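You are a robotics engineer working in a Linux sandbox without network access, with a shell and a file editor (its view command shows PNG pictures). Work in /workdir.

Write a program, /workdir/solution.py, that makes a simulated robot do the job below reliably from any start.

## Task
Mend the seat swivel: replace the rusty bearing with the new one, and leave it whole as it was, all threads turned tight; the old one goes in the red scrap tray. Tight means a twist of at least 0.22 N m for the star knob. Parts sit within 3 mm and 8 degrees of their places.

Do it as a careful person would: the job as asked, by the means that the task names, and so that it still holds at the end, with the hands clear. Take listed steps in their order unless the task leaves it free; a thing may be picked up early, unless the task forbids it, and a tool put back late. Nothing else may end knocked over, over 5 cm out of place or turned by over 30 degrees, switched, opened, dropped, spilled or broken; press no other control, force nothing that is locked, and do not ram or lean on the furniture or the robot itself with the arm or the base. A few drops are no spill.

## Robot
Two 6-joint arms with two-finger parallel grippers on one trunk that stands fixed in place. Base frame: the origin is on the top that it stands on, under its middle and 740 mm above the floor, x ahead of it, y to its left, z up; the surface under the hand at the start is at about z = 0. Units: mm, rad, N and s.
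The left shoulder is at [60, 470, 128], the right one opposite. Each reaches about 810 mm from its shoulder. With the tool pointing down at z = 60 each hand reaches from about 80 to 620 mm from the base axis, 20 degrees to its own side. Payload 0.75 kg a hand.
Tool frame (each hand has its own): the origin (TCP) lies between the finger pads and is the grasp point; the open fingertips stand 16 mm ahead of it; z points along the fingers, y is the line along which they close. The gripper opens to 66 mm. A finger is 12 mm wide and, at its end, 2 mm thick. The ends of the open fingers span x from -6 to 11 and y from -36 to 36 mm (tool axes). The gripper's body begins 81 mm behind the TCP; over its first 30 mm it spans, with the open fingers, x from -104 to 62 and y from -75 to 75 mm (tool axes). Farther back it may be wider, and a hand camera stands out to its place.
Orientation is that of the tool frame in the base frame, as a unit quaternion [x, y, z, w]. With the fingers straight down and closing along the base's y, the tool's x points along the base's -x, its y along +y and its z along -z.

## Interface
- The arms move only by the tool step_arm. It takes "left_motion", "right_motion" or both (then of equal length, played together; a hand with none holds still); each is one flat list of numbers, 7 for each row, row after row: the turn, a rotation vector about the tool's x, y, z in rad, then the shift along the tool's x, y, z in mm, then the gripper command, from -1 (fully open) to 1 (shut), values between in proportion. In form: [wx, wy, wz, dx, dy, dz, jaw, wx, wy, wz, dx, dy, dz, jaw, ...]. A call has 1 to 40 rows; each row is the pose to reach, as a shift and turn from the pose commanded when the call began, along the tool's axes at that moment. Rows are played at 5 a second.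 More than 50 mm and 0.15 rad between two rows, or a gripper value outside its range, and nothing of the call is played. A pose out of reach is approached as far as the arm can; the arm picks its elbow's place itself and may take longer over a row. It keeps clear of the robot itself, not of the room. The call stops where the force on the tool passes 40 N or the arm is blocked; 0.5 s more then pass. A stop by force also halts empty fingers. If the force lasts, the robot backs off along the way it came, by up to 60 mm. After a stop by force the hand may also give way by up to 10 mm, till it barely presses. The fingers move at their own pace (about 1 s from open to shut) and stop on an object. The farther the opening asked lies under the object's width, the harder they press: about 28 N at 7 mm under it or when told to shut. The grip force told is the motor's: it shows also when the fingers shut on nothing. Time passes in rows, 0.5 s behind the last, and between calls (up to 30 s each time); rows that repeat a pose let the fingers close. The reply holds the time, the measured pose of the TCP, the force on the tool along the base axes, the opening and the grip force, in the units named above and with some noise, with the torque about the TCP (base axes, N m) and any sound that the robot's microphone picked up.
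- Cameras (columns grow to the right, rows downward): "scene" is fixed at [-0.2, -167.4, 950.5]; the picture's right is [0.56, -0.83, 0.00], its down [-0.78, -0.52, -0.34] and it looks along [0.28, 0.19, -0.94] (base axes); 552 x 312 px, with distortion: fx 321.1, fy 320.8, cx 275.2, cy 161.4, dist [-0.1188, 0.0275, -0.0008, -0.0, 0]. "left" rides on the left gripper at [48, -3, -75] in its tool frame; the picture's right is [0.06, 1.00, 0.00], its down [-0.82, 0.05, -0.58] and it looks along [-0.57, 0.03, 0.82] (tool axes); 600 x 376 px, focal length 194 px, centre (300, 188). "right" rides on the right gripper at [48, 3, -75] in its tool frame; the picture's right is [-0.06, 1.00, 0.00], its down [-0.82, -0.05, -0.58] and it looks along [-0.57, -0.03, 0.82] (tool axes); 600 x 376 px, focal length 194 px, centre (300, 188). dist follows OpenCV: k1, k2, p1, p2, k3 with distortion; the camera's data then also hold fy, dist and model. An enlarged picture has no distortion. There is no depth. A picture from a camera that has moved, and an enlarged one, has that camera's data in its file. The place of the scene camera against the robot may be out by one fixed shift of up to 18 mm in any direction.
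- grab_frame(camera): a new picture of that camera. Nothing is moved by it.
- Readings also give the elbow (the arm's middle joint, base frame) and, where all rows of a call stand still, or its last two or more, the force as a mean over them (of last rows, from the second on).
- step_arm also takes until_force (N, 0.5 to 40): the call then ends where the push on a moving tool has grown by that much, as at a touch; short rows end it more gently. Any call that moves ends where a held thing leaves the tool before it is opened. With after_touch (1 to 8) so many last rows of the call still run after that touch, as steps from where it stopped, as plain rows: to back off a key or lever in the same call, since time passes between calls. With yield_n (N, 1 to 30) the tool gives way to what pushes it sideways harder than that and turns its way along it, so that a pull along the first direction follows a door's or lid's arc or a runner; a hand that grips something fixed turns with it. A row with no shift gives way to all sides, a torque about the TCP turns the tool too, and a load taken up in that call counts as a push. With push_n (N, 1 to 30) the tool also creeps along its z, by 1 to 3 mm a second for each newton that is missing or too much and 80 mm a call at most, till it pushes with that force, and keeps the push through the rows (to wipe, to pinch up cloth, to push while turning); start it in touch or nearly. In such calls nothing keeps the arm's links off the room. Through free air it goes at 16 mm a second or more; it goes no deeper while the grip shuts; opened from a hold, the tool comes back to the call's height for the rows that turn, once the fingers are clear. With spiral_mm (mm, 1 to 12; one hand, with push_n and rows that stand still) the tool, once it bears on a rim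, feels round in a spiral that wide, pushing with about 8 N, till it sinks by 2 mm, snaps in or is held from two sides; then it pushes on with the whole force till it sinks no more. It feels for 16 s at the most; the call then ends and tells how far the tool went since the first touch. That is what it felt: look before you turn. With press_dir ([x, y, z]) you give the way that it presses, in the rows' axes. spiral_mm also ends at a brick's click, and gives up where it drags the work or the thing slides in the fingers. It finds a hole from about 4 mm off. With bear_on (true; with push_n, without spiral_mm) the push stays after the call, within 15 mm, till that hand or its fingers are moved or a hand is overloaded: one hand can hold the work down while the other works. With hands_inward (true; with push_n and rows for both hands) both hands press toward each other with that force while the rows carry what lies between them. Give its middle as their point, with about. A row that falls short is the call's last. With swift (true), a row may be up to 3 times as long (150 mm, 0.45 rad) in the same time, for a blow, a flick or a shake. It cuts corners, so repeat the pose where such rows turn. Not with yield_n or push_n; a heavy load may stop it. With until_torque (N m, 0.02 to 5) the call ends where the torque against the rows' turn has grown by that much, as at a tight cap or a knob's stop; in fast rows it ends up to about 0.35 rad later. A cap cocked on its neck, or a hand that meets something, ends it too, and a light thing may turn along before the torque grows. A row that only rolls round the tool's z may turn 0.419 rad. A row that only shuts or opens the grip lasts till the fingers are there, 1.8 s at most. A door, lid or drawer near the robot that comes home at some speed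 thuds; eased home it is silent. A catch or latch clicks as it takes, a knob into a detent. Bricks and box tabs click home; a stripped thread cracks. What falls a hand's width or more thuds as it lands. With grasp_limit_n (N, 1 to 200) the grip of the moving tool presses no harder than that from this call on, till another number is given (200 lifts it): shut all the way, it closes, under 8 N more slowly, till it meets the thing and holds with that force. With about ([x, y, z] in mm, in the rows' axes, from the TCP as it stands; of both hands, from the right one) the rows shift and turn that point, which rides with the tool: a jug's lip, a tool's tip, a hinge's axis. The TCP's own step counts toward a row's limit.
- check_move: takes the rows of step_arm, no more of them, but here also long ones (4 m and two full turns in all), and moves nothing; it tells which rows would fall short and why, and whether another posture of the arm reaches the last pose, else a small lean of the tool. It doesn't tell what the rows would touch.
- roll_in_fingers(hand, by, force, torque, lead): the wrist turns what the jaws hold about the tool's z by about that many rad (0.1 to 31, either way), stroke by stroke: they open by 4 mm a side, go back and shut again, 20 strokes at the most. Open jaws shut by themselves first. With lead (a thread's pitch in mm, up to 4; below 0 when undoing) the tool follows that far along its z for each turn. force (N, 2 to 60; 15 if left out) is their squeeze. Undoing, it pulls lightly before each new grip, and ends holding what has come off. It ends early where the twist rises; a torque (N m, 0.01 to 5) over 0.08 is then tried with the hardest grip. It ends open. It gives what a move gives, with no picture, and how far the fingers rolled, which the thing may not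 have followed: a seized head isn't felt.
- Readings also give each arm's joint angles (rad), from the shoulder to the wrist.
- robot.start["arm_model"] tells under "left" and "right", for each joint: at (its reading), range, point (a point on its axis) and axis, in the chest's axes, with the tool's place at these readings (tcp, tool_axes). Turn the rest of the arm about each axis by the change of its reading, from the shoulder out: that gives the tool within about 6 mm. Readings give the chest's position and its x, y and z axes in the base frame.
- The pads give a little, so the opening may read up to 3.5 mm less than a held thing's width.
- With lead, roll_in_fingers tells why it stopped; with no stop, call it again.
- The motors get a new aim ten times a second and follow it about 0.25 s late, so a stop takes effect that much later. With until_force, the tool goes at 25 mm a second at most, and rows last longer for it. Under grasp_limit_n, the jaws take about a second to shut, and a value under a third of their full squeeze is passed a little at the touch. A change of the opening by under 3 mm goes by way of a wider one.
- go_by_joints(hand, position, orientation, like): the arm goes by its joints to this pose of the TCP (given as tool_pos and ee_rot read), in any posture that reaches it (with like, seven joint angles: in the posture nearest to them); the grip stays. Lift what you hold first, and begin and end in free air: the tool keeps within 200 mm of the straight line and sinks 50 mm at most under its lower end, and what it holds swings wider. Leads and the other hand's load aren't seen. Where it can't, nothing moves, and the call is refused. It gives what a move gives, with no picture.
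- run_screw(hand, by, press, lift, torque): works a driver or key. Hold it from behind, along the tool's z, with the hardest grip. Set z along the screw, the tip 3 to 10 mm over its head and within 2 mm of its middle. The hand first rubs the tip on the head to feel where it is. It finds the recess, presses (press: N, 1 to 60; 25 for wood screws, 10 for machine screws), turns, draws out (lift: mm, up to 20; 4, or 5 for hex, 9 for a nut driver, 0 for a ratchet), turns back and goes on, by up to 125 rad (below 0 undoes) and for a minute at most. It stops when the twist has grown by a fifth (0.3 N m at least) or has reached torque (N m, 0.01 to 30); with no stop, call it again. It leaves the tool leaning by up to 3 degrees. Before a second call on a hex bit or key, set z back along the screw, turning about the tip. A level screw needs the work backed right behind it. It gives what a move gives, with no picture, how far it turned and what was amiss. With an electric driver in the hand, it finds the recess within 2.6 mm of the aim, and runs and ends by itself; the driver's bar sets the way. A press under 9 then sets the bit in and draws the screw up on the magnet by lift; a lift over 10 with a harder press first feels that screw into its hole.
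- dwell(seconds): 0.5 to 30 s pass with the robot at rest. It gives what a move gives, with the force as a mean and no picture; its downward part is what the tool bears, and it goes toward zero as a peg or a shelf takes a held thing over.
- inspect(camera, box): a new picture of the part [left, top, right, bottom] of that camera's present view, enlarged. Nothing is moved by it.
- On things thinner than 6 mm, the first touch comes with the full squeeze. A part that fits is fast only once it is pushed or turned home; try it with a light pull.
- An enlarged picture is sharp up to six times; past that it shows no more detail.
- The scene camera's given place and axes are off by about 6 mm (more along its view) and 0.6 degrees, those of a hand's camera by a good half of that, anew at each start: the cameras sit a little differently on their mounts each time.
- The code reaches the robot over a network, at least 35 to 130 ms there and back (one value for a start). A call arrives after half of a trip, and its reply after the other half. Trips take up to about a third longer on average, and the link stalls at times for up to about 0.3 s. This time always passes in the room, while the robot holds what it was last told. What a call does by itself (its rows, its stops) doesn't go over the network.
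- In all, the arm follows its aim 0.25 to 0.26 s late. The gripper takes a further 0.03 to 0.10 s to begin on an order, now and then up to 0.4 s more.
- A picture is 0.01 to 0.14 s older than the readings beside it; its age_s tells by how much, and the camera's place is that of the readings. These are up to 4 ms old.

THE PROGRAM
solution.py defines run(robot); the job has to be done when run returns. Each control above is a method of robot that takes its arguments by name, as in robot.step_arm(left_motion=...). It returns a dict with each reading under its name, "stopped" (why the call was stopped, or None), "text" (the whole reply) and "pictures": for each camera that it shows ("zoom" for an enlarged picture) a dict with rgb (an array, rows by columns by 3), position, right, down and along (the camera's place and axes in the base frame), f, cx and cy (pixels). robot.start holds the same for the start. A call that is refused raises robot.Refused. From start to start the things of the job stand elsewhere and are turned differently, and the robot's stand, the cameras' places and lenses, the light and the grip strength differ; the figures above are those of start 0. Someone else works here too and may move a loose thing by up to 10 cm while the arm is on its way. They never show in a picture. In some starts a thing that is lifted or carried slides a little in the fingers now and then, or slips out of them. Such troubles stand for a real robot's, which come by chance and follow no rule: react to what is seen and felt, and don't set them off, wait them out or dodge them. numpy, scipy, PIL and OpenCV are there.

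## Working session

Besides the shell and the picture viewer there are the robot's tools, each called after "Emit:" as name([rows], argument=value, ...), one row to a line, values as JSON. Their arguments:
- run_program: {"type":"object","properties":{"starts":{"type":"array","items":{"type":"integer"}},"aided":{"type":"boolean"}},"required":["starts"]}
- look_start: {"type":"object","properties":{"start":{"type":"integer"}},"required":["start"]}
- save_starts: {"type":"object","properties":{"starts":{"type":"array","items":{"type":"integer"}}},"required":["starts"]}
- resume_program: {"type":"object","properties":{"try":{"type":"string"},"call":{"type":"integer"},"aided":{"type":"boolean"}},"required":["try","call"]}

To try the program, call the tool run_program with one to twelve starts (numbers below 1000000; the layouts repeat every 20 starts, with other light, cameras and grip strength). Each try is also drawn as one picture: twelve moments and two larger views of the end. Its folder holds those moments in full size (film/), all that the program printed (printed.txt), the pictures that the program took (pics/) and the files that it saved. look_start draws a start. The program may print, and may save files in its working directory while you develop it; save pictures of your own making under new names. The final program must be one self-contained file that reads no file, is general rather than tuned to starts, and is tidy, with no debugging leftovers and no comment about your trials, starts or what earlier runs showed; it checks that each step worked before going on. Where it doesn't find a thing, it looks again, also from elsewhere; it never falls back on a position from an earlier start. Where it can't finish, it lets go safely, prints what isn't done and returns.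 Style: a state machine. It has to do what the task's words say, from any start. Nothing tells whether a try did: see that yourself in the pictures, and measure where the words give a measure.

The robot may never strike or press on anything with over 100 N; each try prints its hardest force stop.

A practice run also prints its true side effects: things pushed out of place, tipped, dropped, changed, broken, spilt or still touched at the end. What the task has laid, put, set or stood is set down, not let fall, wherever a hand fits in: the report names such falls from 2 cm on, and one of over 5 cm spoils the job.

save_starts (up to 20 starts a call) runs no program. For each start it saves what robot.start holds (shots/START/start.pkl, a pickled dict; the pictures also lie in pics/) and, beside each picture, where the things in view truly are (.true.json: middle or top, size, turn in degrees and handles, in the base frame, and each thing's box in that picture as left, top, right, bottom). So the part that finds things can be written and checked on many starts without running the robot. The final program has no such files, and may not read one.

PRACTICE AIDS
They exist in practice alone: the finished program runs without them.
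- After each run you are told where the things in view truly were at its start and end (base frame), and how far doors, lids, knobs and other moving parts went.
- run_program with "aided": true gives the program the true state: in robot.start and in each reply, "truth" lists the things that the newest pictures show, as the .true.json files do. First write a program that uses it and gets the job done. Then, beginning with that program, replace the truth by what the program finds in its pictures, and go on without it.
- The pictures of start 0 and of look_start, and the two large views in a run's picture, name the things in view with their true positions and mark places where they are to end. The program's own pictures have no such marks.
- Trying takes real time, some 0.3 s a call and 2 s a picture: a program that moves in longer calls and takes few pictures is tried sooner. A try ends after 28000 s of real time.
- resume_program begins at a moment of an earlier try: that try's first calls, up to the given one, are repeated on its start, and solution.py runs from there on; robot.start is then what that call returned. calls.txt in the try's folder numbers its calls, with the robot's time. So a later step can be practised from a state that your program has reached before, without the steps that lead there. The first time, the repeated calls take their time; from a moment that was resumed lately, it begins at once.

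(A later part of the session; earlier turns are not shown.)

```bash
cd /workdir && cat dev/dbg.py dev/e4.py dev/common.py dev/lg.py dev/mont.py
```

```text
# ---- development harness
import pickle as _pk, os as _os, time as _time, traceback as _tb
np.set_printoptions(precision=2, suppress=True, linewidth=200)
_LOG = []
_OUT = ['.']
def _draw(pic, fit, gamma=.7):
    im = (np.clip(pic.rgb / 255, 0, 1) ** gamma * 255).astype(np.uint8)[:, :, ::-1].copy()
    if len(fit.marks):
        for q, h in zip(*fit.marks[:2]): cv2.circle(im, tuple(np.round(q).astype(int)), 1, (0, 255, 255) if h else (0, 0, 255), -1)
    return im
_N = [0]
def show(name, pic, fit):
    _N[0] += 1
    im = _draw(pic, fit); cv2.putText(im, f'c{len(_LOG)} {name} {fit.found}/{fit.sought}', (4, 370), 0, .5, (255, 255, 0), 1)
    cv2.imwrite(f'{_OUT[0]}/f{len(_LOG):03d}_{_N[0]:03d}_{name.replace(" ", "_")}.jpg', im, [cv2.IMWRITE_JPEG_QUALITY, 88])
def say(*a): print(f'[{len(_LOG)}]', *a)
def _pack(r):
    r = dict(r)
    r['pictures'] = {k: {**p, 'rgb': cv2.imencode('.png', np.asarray(p['rgb']))[1]} for k, p in (r.get('pictures') or {}).items()}
    return r
def _unpack(r):
    r = dict(r)
    r['pictures'] = {k: {**p, 'rgb': cv2.imdecode(p['rgb'], 1)} for k, p in r['pictures'].items()}
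    return r
class _End(BaseException): pass
_STD = ('stops so far', 'time', 'left_', 'right_', 'chest', 'left joints', 'right joints', 'taken')
class _Rec:
    def __init__(s, robot, past=None, upto=0):
        s.robot = robot; s.past = past; s.upto = upto
        s.start = _unpack(past['start']) if past else robot.start
        s.Refused = robot.Refused if robot else type('Refused', (Exception,), {})
        s.first = _pack(s.start)
    def __getattr__(s, name):
        def f(**kw):
            n = len(_LOG)
            if s.past and n < s.upto:
                nm, _, r = s.past['log'][n]
                if nm != name: print('REPLAY DIVERGES at', n + 1, nm, name); raise _End()
                _LOG.append((nm, kw, r)); r = _unpack(r)
            elif s.robot is None: raise _End()
            else:
                r = getattr(s.robot, name)(**kw); _LOG.append((name, kw, _pack(r)))
            extra = [l for l in r['text'].split('\n') if not l.startswith(_STD) and 'times; it has' not in l]
            if extra or r['stopped']: say('  >>', name, {k: v for k, v in kw.items() if 'motion' not in k}, r['stopped'], '|', ' | '.join(extra))
            return r
        return f
VERBOSE = [True]
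def SERVO(arm, target, step, kick, joints):
    if VERBOSE[0]:
        m = difference(target, arm.tool)
        say('   servo', np.round(1e3 * step), 'kick', np.round(1e3 * kick), 'moved', np.round(1e3 * (arm.joints - joints)), 'miss', np.degrees(m[:3]), m[3:])
_run = run
def run(robot, past=None, upto=0):
    if RESUME and robot is not None:
        past = _pk.load(open(f'/workdir/runs/{RESUME[0]}/log.pkl', 'rb')); upto = RESUME[1]
    rec = _Rec(robot, past, upto); t0 = _time.time()
    try: _run(rec)
    except _End: pass
    except Exception: _tb.print_exc(file=__import__('sys').stdout); print('CRASH')
    print('real', round(_time.time() - t0), 'cpu', round(_time.process_time()), 'calls', len(_LOG), 'pics', sum(1 for l in _LOG if l[2]['pictures']))
    if robot is not None: _pk.dump({'start': rec.first, 'log': _LOG}, open('log.pkl', 'wb'))

def hand_pose(arm, place, turn=0.0, lean=0.0):
    out = np.asarray(place, float) - arm.chain.shoulder
    return pose(rot_z(np.arctan2(out[1], out[0]) + turn) @ rot([0, -lean, 0]) @ DOWN, place)

def learn(arm, picture, fit, stand, trust=0.1):
    tool = stand @ inv(fit.frame) @ inv(arm.mount)
    lever = tool[:3, 3] - stand[:3, 3]
    slopes = np.block([[np.eye(3), np.zeros((3, 3))], [np.cross(np.eye(3), lever).T, np.eye(3)]]) @ block_diag(stand[:3, :3], stand[:3, :3])
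    before = arm.tool
    arm.error.learn(arm.joints, arm.load, difference(tool, arm.read), trust * slopes @ fit.covariance @ slopes.T)
    d = difference(tool, before); e = difference(arm.tool, arm.read)
    say('sight', arm.side, fit.found, fit.sought, 'innov', np.degrees(d[:3]), d[3:], 'err', np.degrees(e[:3]), e[3:], 'J6', round(arm.joints[5], 2))

def run(robot):
    arms = [Arm(robot, s) for s in ('left', 'right')]
    seen = []
    for a in arms:
        say(a.calibrate(), a.mount[:3, 3])
        pic = a.adopt(a.view); fit = find_stand(pic); W = pic.camera @ fit.frame
        level = rot_z(yaw_of(W)) @ W[:3, :3].T
        place = a.read[:3, 3] + level @ (W[:3, 3] - a.read[:3, 3])
        seen.append((pic, fit, np.r_[place[:2], yaw_of(W)]))
    m = np.mean([s[2] for s in seen], 0); stand = pose(rot_z(m[2]), (m[0], m[1], 0)); say([s[2] for s in seen])
    for a, s in zip(arms, seen): learn(a, s[0], s[1], stand, 1.0)
    arms.sort(key=lambda a: -a.chain.slack(pose(DOWN, stand[:3, 3] + [0, 0, 150])))
    M, O = arms
    S = stand[:3, 3]
    stack = [drum(26, 56, 72), drum(21, 120, 134), drum(15, 100, 110), SPIDER_HUB + [0, 0, 72]] + [b + [0, 0, 72] for b in SPIDER_ARMS]
    def sight(a, extra=[]):
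        pic = a.look(apply(stand, np.r_[PLATE, STUD]), 16)
        fit = locate(pic, stand_edges(stack + extra), inv(pic.camera) @ stand, [.03] * 3 + [15] * 3, grid(0, 0, span(.03, .03), span(10, 2), span(10, 2), span(6, 6)), pic.mask(pic.hand, 5), 3.0)
        show('stand', pic, fit)
        if fit.share > .6 and fit.found > 40: learn(a, pic, fit, stand)
        pic.camera = a.tool @ a.mount
        return pic
    def status(n, M=M): say(n, 'tool', apply(inv(stand), M.tool[:3, 3]), 'tilt', np.degrees(M.tool[:2, 2]), 'cmd-read', (M.command - M.read)[:3, 3], 'F', M.force, 'T', M.torque, 'w', M.opening, M.grip)
    def knob(z=114):
        pic = M.look(apply(stand, drum(30, 100, 150)), 10); best = None
        E = [Edge(b, DARKER, 6, [KNOB_NECK] + [x for x in KNOB_LOBES if x is not b]) for b in KNOB_LOBES]
        for yaw in np.arange(6) * np.pi / 15:
            f = locate(pic, E, inv(pic.camera) @ stand @ pose(rot_z(yaw), (0, 0, z)), [.02, .02, .3, 5, 5, 10], grid(0, 0, span(.07, .07), span(4, 1), span(4, 1), span(8, 1.5)), pic.mask(pic.hand, 5), 4., keep=1)
            if best is None or f.found > best.found: best = f
        show('knob', pic, best); K = inv(stand) @ pic.camera @ best.frame; say('knob', best.found, best.sought, K[:3, 3], np.degrees(rotvec(K)))
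        return stand @ K
    O.go(hand_pose(O, [230, np.sign(O.chain.shoulder[1]) * 290, 250]))
    out = unit((S - M.chain.shoulder) * [1, 1, 0]); az = np.arctan2(out[1], out[0])
    M.go(hand_pose(M, S - 70 * out + [0, 0, 200])); sight(M)
    M.go(hand_pose(M, S + [0, 0, 160])); status('above'); sight(M); K = knob()
    M.roll(2.4); sight(M); K = knob()
    lobe = 2 * np.pi / 5
    for k in range(14):
        # tool x along a lobe's opposite gap
        now = yaw_of(M.tool)
        want = now + wrap(yaw_of(K) + np.pi / 2 + np.pi - now, lobe) if k == 0 else now + wrap(first + yaw_of(K) - now, lobe)
        if k == 0:
            want = now + wrap(yaw_of(K) + np.pi - now, lobe); first = want - yaw_of(K)
        T = pose(rot_z(want) @ np.diag([1., -1, -1]), (S[0], S[1], K[2, 3] + 26))
        if k == 0: M.go(T, 12); status('down')
        M.settle(T, height=2); status('settled')
        M.set_jaw(0); status('shut'); M.error.epoch += 1
        if k == 0:
            knob()
            for j in range(4): M.roll(-0.06); status('crack')
        r = M.roll(-4 * lobe + (0.24 if k == 0 else 0)); status('rolled')
        if r['stopped']: return
        z = M.tool[2, 3]; c = M.command
        r = M.glide(displaced(c, np.r_[0, 0, 0, 0, 0, 10.]), 5); status('pull')
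        if r['stopped']: return
        if M.tool[2, 3] - z > 3:
            M.glide(displaced(M.command, np.r_[0, 0, 0, 0, 0, 4.]), 5); status('pull2')
            if M.tool[2, 3] - z > 6: break
        M.glide(c, 5); status('relax')
        M.set_jaw(66); status('open')
        M.roll(4 * lobe); status('back')
        if k % 3 == 0: sight(M)
        K = knob(K[2, 3] + 1)
    else: return
    def photo(n, M=M):
        status(n, M); M.look(apply(M.tool, drum(40, -5, 35)), 10)
    def carry(to, z, turn=0, lean=0, M=M):
        p = M.tool[:3, 3].copy(); p[2] = max(p[2], z); T = pose(M.tool[:3, :3], p)
        if M.go(T, 8)['stopped']: raise Trouble()
        status('up', M); M.settle(T, 2, 3); photo('lifted', M); M.look()
        if abs(M.joints[5]) > 1: M.roll(-M.joints[5])
        M.go(hand_pose(M, p - 50 * out + [0, 0, 15], turn, lean)); sight(M, [apply(inv(stand) @ M.tool, drum(30, -5, 35))]); M.look(apply(stand, drum(22, 50, 125)), 8)
        M.go(hand_pose(M, [to[0], to[1], z], turn, lean)); M.go(hand_pose(M, [to[0], to[1], to[2] + 30], turn, lean)); photo('low', M)
        for dz in (15, 6, 0, -4, -8): M.go(hand_pose(M, [to[0], to[1], to[2] + dz], turn, lean), 5); status(f'lower {dz}', M)
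        M.go(hand_pose(M, [to[0], to[1], to[2] - 2], turn, lean), 5); photo('relaxed', M)
        M.set_jaw(66); photo('open', M); M.go(hand_pose(M, [to[0], to[1], 75], turn, lean), 15); status('over', M); M.look(drum(45, 0, 30) + [to[0], to[1], 0]); M.go(hand_pose(M, [to[0], to[1], 175], turn, lean)); M.look()
    def take(z, turn=0, lean=0):
        M.go(hand_pose(M, S + [0, 0, 165], turn, lean)); sight(M); photo('above')
        T = hand_pose(M, S + [0, 0, z + 15], turn, lean); M.go(T, 15); status('near'); M.settle(T, 1, 3); sight(M)
        T = hand_pose(M, S + [0, 0, z], turn, lean); M.settle(T, height=1); photo('at'); M.set_jaw(0); photo('shut'); M.error.epoch += 1
    stack.pop(1); carry([225, -150, 26], 160)
    take(118.5); stack.pop(1); carry([150, -150, 17.5], 155)
    take(104, 0, .14); stack = stack[:1]; carry([165, -20, 32], 168, 0, .14)
    take(76, 0, .14); stack = []; carry([300, -276, 24], 160, 0, .14)
    M.go(hand_pose(M, S + [0, 0, 165])); sight(M); M.look(apply(stand, drum(22, 50, 125)), 8)
    M.go(hand_pose(M, S - 70 * out + [0, 0, 140], 0, 0.4)); sight(M); M.look(apply(stand, drum(12, 50, 125)), 8)
    M.go(hand_pose(M, S - 70 * out + [0, 0, 130], 0, 0.8)); sight(M); M.look(apply(stand, drum(12, 50, 125)), 8); M.look(apply(stand, drum(10, 95, 125)), 4)
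    M.go(hand_pose(M, [250, -290, 230]))
    B = np.array([274 + S[0] - 349, 179 + S[1] + 11, 0])
    O.go(hand_pose(O, B + [0, 0, 150], 0, .2)); O.look(); O.look(drum(45, 0, 30) + B)
    O.go(hand_pose(O, B + [0, 0, 70], 0, .2)); O.look(); O.look(drum(45, 0, 30) + B)
    O.go(hand_pose(O, B + [0, 0, 150], 0, .2))
    O.go(hand_pose(O, S + [0, 0, 165], 0, .25)); sight(O); O.look(apply(stand, drum(22, 50, 125)), 8)
    O.go(hand_pose(O, [230, 290, 250]))
RESUME=None
import sys, glob, pickle, json, time, os
for f in sorted(glob.glob('/workdir/src/[a-e]_*.py')): exec(compile(open(f).read(), f, 'exec'))
np.set_printoptions(precision=2, suppress=True, linewidth=200)
def draw(pic, fit=None, text='', gamma=.7):
    im = (np.clip(pic.rgb / 255, 0, 1) ** gamma * 255).astype(np.uint8)[:, :, ::-1].copy()
    if fit is not None and len(fit.marks):
        for q, h in zip(*fit.marks[:2]): cv2.circle(im, tuple(np.round(q).astype(int)), 1, (0, 255, 255) if h else (0, 0, 255), -1)
    cv2.putText(im, text, (4, 370), 0, .5, (255, 255, 0), 1)
    return im
def sheet(ims, cols, out):
    ims = list(ims) + [ims[0] * 0] * (-len(ims) % cols)
    cv2.imwrite(out, np.vstack([np.hstack(ims[i:i + cols]) for i in range(0, len(ims), cols)]))
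def load005():
    global stand, D
    stand, D = pickle.load(open('/workdir/dev/set005.pkl', 'rb'))
def get(n):
    d = D[n]; pic = Picture(d['data']); pic.white = d['white']; pic.camera = d['camera']; pic.tool = d['tool']
    pic.hand = [apply(inv(d['mount']), b) for b in finger_bodies(d['opening']) + finger_roots(d['opening'])]
    return pic
import sys, pickle, glob
import numpy as np
np.set_printoptions(precision=3, suppress=True, linewidth=200)
d = glob.glob(f'/workdir/runs/{sys.argv[1]}*')[0]
L = pickle.load(open(d + '/log.pkl', 'rb'))['log']
for n in map(int, sys.argv[2:]):
    nm, kw, r = L[n - 1]
    print('-----', n, nm, {k: (np.round(v, 2).tolist() if 'motion' in k else v) for k, v in kw.items()})
    print(r['text'])
import sys, numpy as np
from PIL import Image, ImageDraw
out=sys.argv[1]; cols=int(sys.argv[2]); fs=sys.argv[3:]
ims=[]
for f in fs:
    im=Image.open(f).convert('RGB'); d=ImageDraw.Draw(im); d.text((4,4),'/'.join(f.split('/')[-3:]).replace('pics/',''),fill=(255,255,0)); ims.append(im)
w=max(i.width for i in ims); h=max(i.height for i in ims); rows=-(-len(ims)//cols)
M=Image.new('RGB',(w*cols,h*rows))
for k,i in enumerate(ims): M.paste(i,((k%cols)*w,(k//cols)*h))
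M.save(out)
```

View /workdir/start0/pics/000_scene.png

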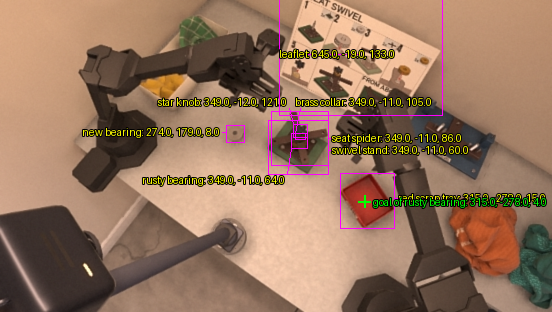

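```bash
cd /workdir && ls runs runs/005* | head -80 && cat shots/0/pics/*scene*.true.json | head -120; tail -50 runs/005*/printed.txt
```

```text
runs:
002_start0
003_start0
004_start0
005_start0
006_start0
007_start0
007_start20
008_start0
008_start20
008_start40

runs/005_start0:
calls.txt
f005_001_stand.jpg
f007_002_stand.jpg
f008_003_knob.jpg
f010_004_stand.jpg
f011_005_knob.jpg
f015_006_knob.jpg
f027_007_stand.jpg
f028_008_knob.jpg
f043_009_knob.jpg
f057_010_knob.jpg
f074_011_stand.jpg
f075_012_knob.jpg
f092_013_knob.jpg
f103_014_knob.jpg
f117_015_stand.jpg
f118_016_knob.jpg
f130_017_stand.jpg
f149_018_stand.jpg
f152_019_stand.jpg
f168_020_stand.jpg
f187_021_stand.jpg
f191_022_stand.jpg
f204_023_stand.jpg
f223_024_stand.jpg
f227_025_stand.jpg
f242_026_stand.jpg
f261_027_stand.jpg
f264_028_stand.jpg
f267_029_stand.jpg
f279_030_stand.jpg
film
film.png
log.pkl
pics
printed.txt
solution.py
{"time_s": 0.0, "things": [{"name": "new bearing", "centre": [274.0, 179.0, 8.0], "size": [52.0, 52.0, 16.0], "yaw": -180.0, "tilt": 0, "foot_top_z": [0.0, 16.0], "box": [226, 125, 244, 142]}, {"name": "seat spider", "centre": [349.0, -11.0, 86.0], "size": [136.0, 136.0, 28.0], "yaw": -90.0, "tilt": 0, "foot_top_z": [72.0, 100.0], "box": [271, 111, 328, 165]}, {"name": "brass collar", "centre": [349.0, -11.0, 105.0], "size": [30.0, 30.0, 9.0], "yaw": -90.0, "tilt": 0, "foot_top_z": [101.0, 110.0], "box": [295, 133, 305, 139]}, {"name": "star knob", "centre": [349.0, -12.0, 121.0], "size": [39.0, 41.0, 24.0], "yaw": -90.0, "tilt": 0, "foot_top_z": [109.0, 133.0], "box": [293, 124, 307, 137]}, {"name": "rusty bearing", "centre": [349.0, -11.0, 64.0], "size": [52.0, 52.0, 16.0], "yaw": -90.0, "tilt": 0, "foot_top_z": [56.0, 72.0], "box": [291, 133, 307, 148]}, {"name": "scrap", "top": [315.0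, -278.0, 4.0], "size": [124.0, 104.0], "yaw": -117.0}, {"name": "red scrap tray", "centre": [315.0, -278.0, 15.0], "size": [130.0, 110.0, 30.0], "yaw": -117.0, "tilt": 0, "foot_top_z": [0.0, 30.0], "box": [340, 173, 394, 228]}, {"name": "swivel stand", "centre": [349.0, -11.0, 60.0], "size": [150.0, 120.0, 121.0], "yaw": -90.0, "tilt": 0, "foot_top_z": [0.0, 121.0], "box": [268, 120, 328, 174]}, {"name": "leaflet", "centre": [645.0, -19.0, 133.0], "size": [420.0, 193.0, 265.0], "yaw": -88.0, "tilt": 0, "foot_top_z": [0.0, 265.0], "box": [279, -12, 442, 115]}]}[191] sight right 240 243 innov [ 0.09 -0.04  0.02] [-0.62 -0.34  0.2 ] err [-1.79  0.4  -1.7 ] [-16.37   4.43  -0.64] J6 -0.06
[192]    servo [  0.   0.  51.  -1. -61.  -6.] kick [ 0.  0.  2. -5. -2. -3.] moved [ -4.   0.  55.  -1. -61. -12.] miss [-0.05  0.4  -0.43] [-0.95  2.09  1.81]
[193]    servo [ 0.  0.  0. 10. -6.  5.] kick [ 0.  0.  0.  7. -0.  0.] moved [  0.   0.   4.  10. -10.   5.] miss [-0.72  0.1   0.11] [0.28 0.   3.08]
[194]    servo [  0.   0. -11.  -2.  13.  -2.] kick [  0.   0. -10.  -7.   3.  -6.] moved [ 0.  0. -9. -5. 15. -5.] miss [-0.19  0.17 -0.25] [0.18 1.13 0.43]
[195]    servo [ 0.  0.  0.  2. -5.  4.] kick [ 0.  0.  0.  4. -5.  3.] moved [ 0.  0. -5.  2.  0.  5.] miss [-0.46  0.13  0.  ] [-0.26 -0.18 -0.84]
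[195] at tool [  0.26   0.17 104.84] tilt [4.15 7.37] cmd-read [0.82 1.61 0.74] F [-5.2 -8.5 -1. ] T [-0.18 -0.01 -0.02] w 65.9 0.1
[197] shut tool [  0.9    1.81 105.08] tilt [4.35 7.91] cmd-read [0.12 0.01 0.44] F [-0.7 -0.2  1.1] T [-0.13  0.16  0.  ] w 39.6 27.7
[199] up tool [  0.8    0.49 155.82] tilt [3.8  6.66] cmd-read [ 0.08  1.33 12.2 ] F [-3.4 -4.8 -7.6] T [ 0.25 -0.11  0.01] w 39.6 27.2
[200]    servo [  0. -21.   0.   3.  -6.   0.] kick [  0. -17.   0.   5.  -7.   0.] moved [  0. -17. -13.   5.  -2.   0.] miss [-0.51  0.04  0.05] [ 0.23 -1.19 -1.24]
[200] lifted tool [  0.7    3.01 169.24] tilt [4.4  8.41] cmd-read [-0.93  0.31 20.38] F [ 0.5  2.  -7.7] T [ 0.16 -0.19  0.  ] w 39.6 27.5
[207] low tool [-164.79  -11.2    64.85] tilt [2.16 7.54] cmd-read [-1.26  0.53 -2.77] F [0.3 1.2 1.9] T [-0.22  0.08  0.  ] w 39.6 28.0
[209] lower 15 tool [-164.77  -10.54   49.97] tilt [2.15 7.57] cmd-read [-1.31 -0.13 -2.9 ] F [-0.3  1.8  1.2] T [-0.2   0.06  0.  ] w 39.6 27.6
[210] lower 6 tool [-164.45  -10.11   40.67] tilt [2.14 7.58] cmd-read [-1.61 -0.57 -2.6 ] F [0.6 1.6 1.1] T [-0.22  0.02  0.01] w 39.6 27.8
[211] lower 0 tool [-164.52  -10.08   34.9 ] tilt [2.13 7.59] cmd-read [-1.55 -0.59 -2.84] F [0.  2.  1.4] T [-0.21  0.02  0.02] w 39.6 28.3
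[212] lower -4 tool [-164.06   -8.47   33.75] tilt [2.32 8.06] cmd-read [-2.01 -2.21 -5.7 ] F [ 0.1 -0.7  8. ] T [-0.33  0.16  0.07] w 39.6 27.9
[213] lower -8 tool [-163.69   -7.92   33.62] tilt [2.31 8.23] cmd-read [-2.37 -2.72 -9.55] F [ 0.  -0.4 10.3] T [-0.34  0.2   0.07] w 39.6 27.7
[214] relaxed tool [-163.72   -7.92   33.6 ] tilt [2.3  8.23] cmd-read [-2.43 -2.7  -3.62] F [0.6 0.4 3.2] T [0.26 0.   0.05] w 39.5 27.8
[216] open tool [-163.23   -8.59   32.74] tilt [2.49 8.07] cmd-read [-2.83 -2.   -2.72] F [1.1 1.9 1.6] T [ 0.11  0.05 -0.04] w 65.5 0.1
[218] over tool [-164.98  -14.63   61.98] tilt [2.18 6.16] cmd-read [-1.09  4.   13.07] F [ 0.7  0.8 -6.7] T [ 0.25  0.04 -0.03] w 65.5 0.1
[223] sight right 428 430 innov [ 0.03 -0.01  0.02] [-0.29 -0.28  0.21] err [-1.87  0.49 -1.97] [-16.42   3.72  -0.26] J6 -0.08
[223] above tool [ -0.8   -0.92 164.84] tilt [4.18 6.65] cmd-read [0.56 0.67 0.31] F [ -6.1 -10.1  -2.2] T [ 0.09 -0.02 -0.03] w 65.5 0.1
[225] near tool [ 0.88  2.18 96.55] tilt [4.38 7.28] cmd-read [-0.85 -2.17 -5.57] F [0.8 1.5 4.3] T [-0.27  0.07  0.04] w 65.5 0.0
[226]    servo [ -1.   0.  18.   0. -10.   4.] kick [-0.  0.  0.  0.  0.  0.] moved [ 0.  3. 12.  0. -4.  3.] miss [ 0.16  0.02 -0.09] [ 0.41 -0.17 -0.1 ]
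[227] sight right 309 319 innov [-0.03 -0.05 -0.07] [0.31 0.3  0.11] err [-1.76  0.34 -1.58] [-16.58   4.68  -0.62] J6 -0.07
[228]    servo [  0.   0.  53.  -1. -66.   0.] kick [ 0.  0.  0. -5.  0.  0.] moved [  0.   2.  63.  -1. -75.   4.] miss [-0.3   0.54  0.06] [0.33 1.22 3.43]
[229]    servo [  0.   0. -12.   2.  11.   0.] kick [ 0.  0. -8.  7.  0.  0.] moved [ 0.  0. -7.  8.  9. -4.] miss [-0.46  0.16  0.03] [1.18 0.8  1.56]
[230]    servo [ 0.  0.  0. -3. -6.  0.] kick [ 0.  0.  0. -1. -7.  0.] moved [ 0.  0. -6. -5. -5.  0.] miss [-0.79  0.65  0.06] [-0.63 -0.69 -0.01]
[231]    servo [0. 0. 0. 0. 5. 0.] kick [0. 0. 0. 0. 7. 0.] moved [0. 0. 0. 0. 0. 5.] miss [-0.79  0.64  0.21] [-0.73 -0.79 -0.01]
[232]    servo [ 0.  0.  0.  0.  6. -3.] kick [ 0.  0.  0.  0.  1. -1.] moved [ 0.  0. -1. -3. 14.  0.] miss [-0.03  0.31  0.24] [0.12 1.69 0.12]
[233]    servo [ 0.  0.  0.  4. -7. -5.] kick [ 0.  0.  0.  2.  0. -1.] moved [  0.   0.   0.   5.  -5. -10.] miss [-0.42  0.33 -0.2 ] [ 0.2  -0.02 -0.14]
[233] at tool [-0.2   0.03 76.14] tilt [4.32 7.35] cmd-read [0.05 0.51 0.67] F [-2.8 -4.6  0.6] T [-0.13 -0.01  0.02] w 65.5 0.1
[235] shut tool [-0.19  0.02 76.14] tilt [4.32 7.34] cmd-read [0.05 0.51 0.67] F [-5.9 -9.2 -0.5] T [ 0.19 -0.17 -0.02] w 51.5 27.3
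[237] up tool [  0.49  -0.92 142.43] tilt [3.52 5.52] cmd-read [-0.74  0.96 17.59] F [-0.3 -0.2 -6.7] T [ 0.26 -0.04 -0.02] w 51.5 28.1
[238]    servo [  0. -32.   0.   5.  -4.  -3.] kick [ 0. -0.  0.  7. -7. -5.] moved [  0. -22.  -9.   8.  -2.  -5.] miss [-0.03 -0.29 -0.24] [ 0.06 -1.34  2.54]
[238] lifted tool [ -0.21   1.37 157.46] tilt [4.01 7.39] cmd-read [-1.68  0.61 20.54] F [ 1.5  2.1 -6. ] T [ 0.16 -0.17 -0.04] w 51.5 27.9
[242] sight right 151 151 innov [-0.98  0.05 -0.05] [ 0.52  2.23 -0.7 ] err [-2.17  0.74 -1.84] [-13.39   3.35   0.63] J6 -0.07
[245] low tool [ -37.78 -268.37   57.39] tilt [6.37 5.44] cmd-read [-1.21 -2.24 -3.41] F [ 0.7 -0.7  3.5] T [-0.1   0.22 -0.03] w 51.5 27.8
[247] lower 15 tool [ -37.3  -267.98   42.19] tilt [6.39 5.4 ] cmd-read [-1.69 -2.62 -3.22] F [0.6 1.  2.2] T [-0.13  0.18  0.03] w 51.5 28.0
[248] lower 6 tool [ -37.81 -268.4    32.61] tilt [6.47 5.5 ] cmd-read [-1.17 -2.2  -2.63] F [0.3 0.8 1.9] T [-0.18  0.13  0.02] w 51.5 27.5
[249] lower 0 tool [ -37.44 -268.07   27.49] tilt [6.46 5.53] cmd-read [-1.56 -2.51 -3.5 ] F [1.6 0.  3.6] T [-0.2   0.15  0.04] w 51.5 27.6
[250] lower -4 tool [ -35.76 -266.71   26.41] tilt [6.9  5.96] cmd-read [-3.25 -3.89 -6.42] F [-2.1 -2.4 14.6] T [-0.31  0.25  0.07] w 51.5 27.7
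[251] lower -8 tool [ -35.22 -266.31   25.62] tilt [7.11 6.32] cmd-read [-3.84 -4.27 -9.63] F [-3.8 -2.6 19.8] T [-0.25  0.25  0.03] w 51.5 27.7
[252] relaxed tool [ -35.51 -266.75   25.86] tilt [6.95 6.12] cmd-read [-3.56 -3.75 -3.96] F [ 0.9 -0.4  2.3] T [ 0.23 -0.27  0.03] w 51.5 27.6
[254] open tool [ -36.39 -267.58   25.59] tilt [6.79 5.91] cmd-read [-2.66 -2.95 -3.66] F [ 0.  -0.1  2.7] T [ 0.16 -0.12 -0.05] w 65.9 0.1
[256] over tool [ -41.01 -271.52   68.86] tilt [5.57 4.67] cmd-read [2.11 0.96 6.11] F [ 1.  -0.3 -6. ] T [ 0.22 -0.15 -0.06] w 65.9 0.0
[261] sight right 405 405 innov [ 0.1  -0.15  0.04] [-0.72  0.72  0.15] err [-2.13 -0.05 -2.33] [-16.87   3.16   0.22] J6 -0.08
[264] sight right 247 284 innov [ 0.01 -0.69 -0.04] [-3.41 -0.04  0.93] err [-1.59  1.36 -1.08] [-15.55   4.66   0.21] J6 -0.06
[267] sight right 298 302 innov [0.57 0.4  0.32] [ 2.22  0.9  -2.8 ] err [-0.31  2.84  0.58] [-17.04   8.5   -3.23] J6 -0.14
[279] sight left 462 462 innov [ 1.2  -3.19 -0.56] [-12.99  -3.76  -8.06] err [ 4.05 -4.83 -0.13] [-14.02   1.65  -4.61] J6 -0.02
real 342 cpu 8 calls 281 pics 82
```

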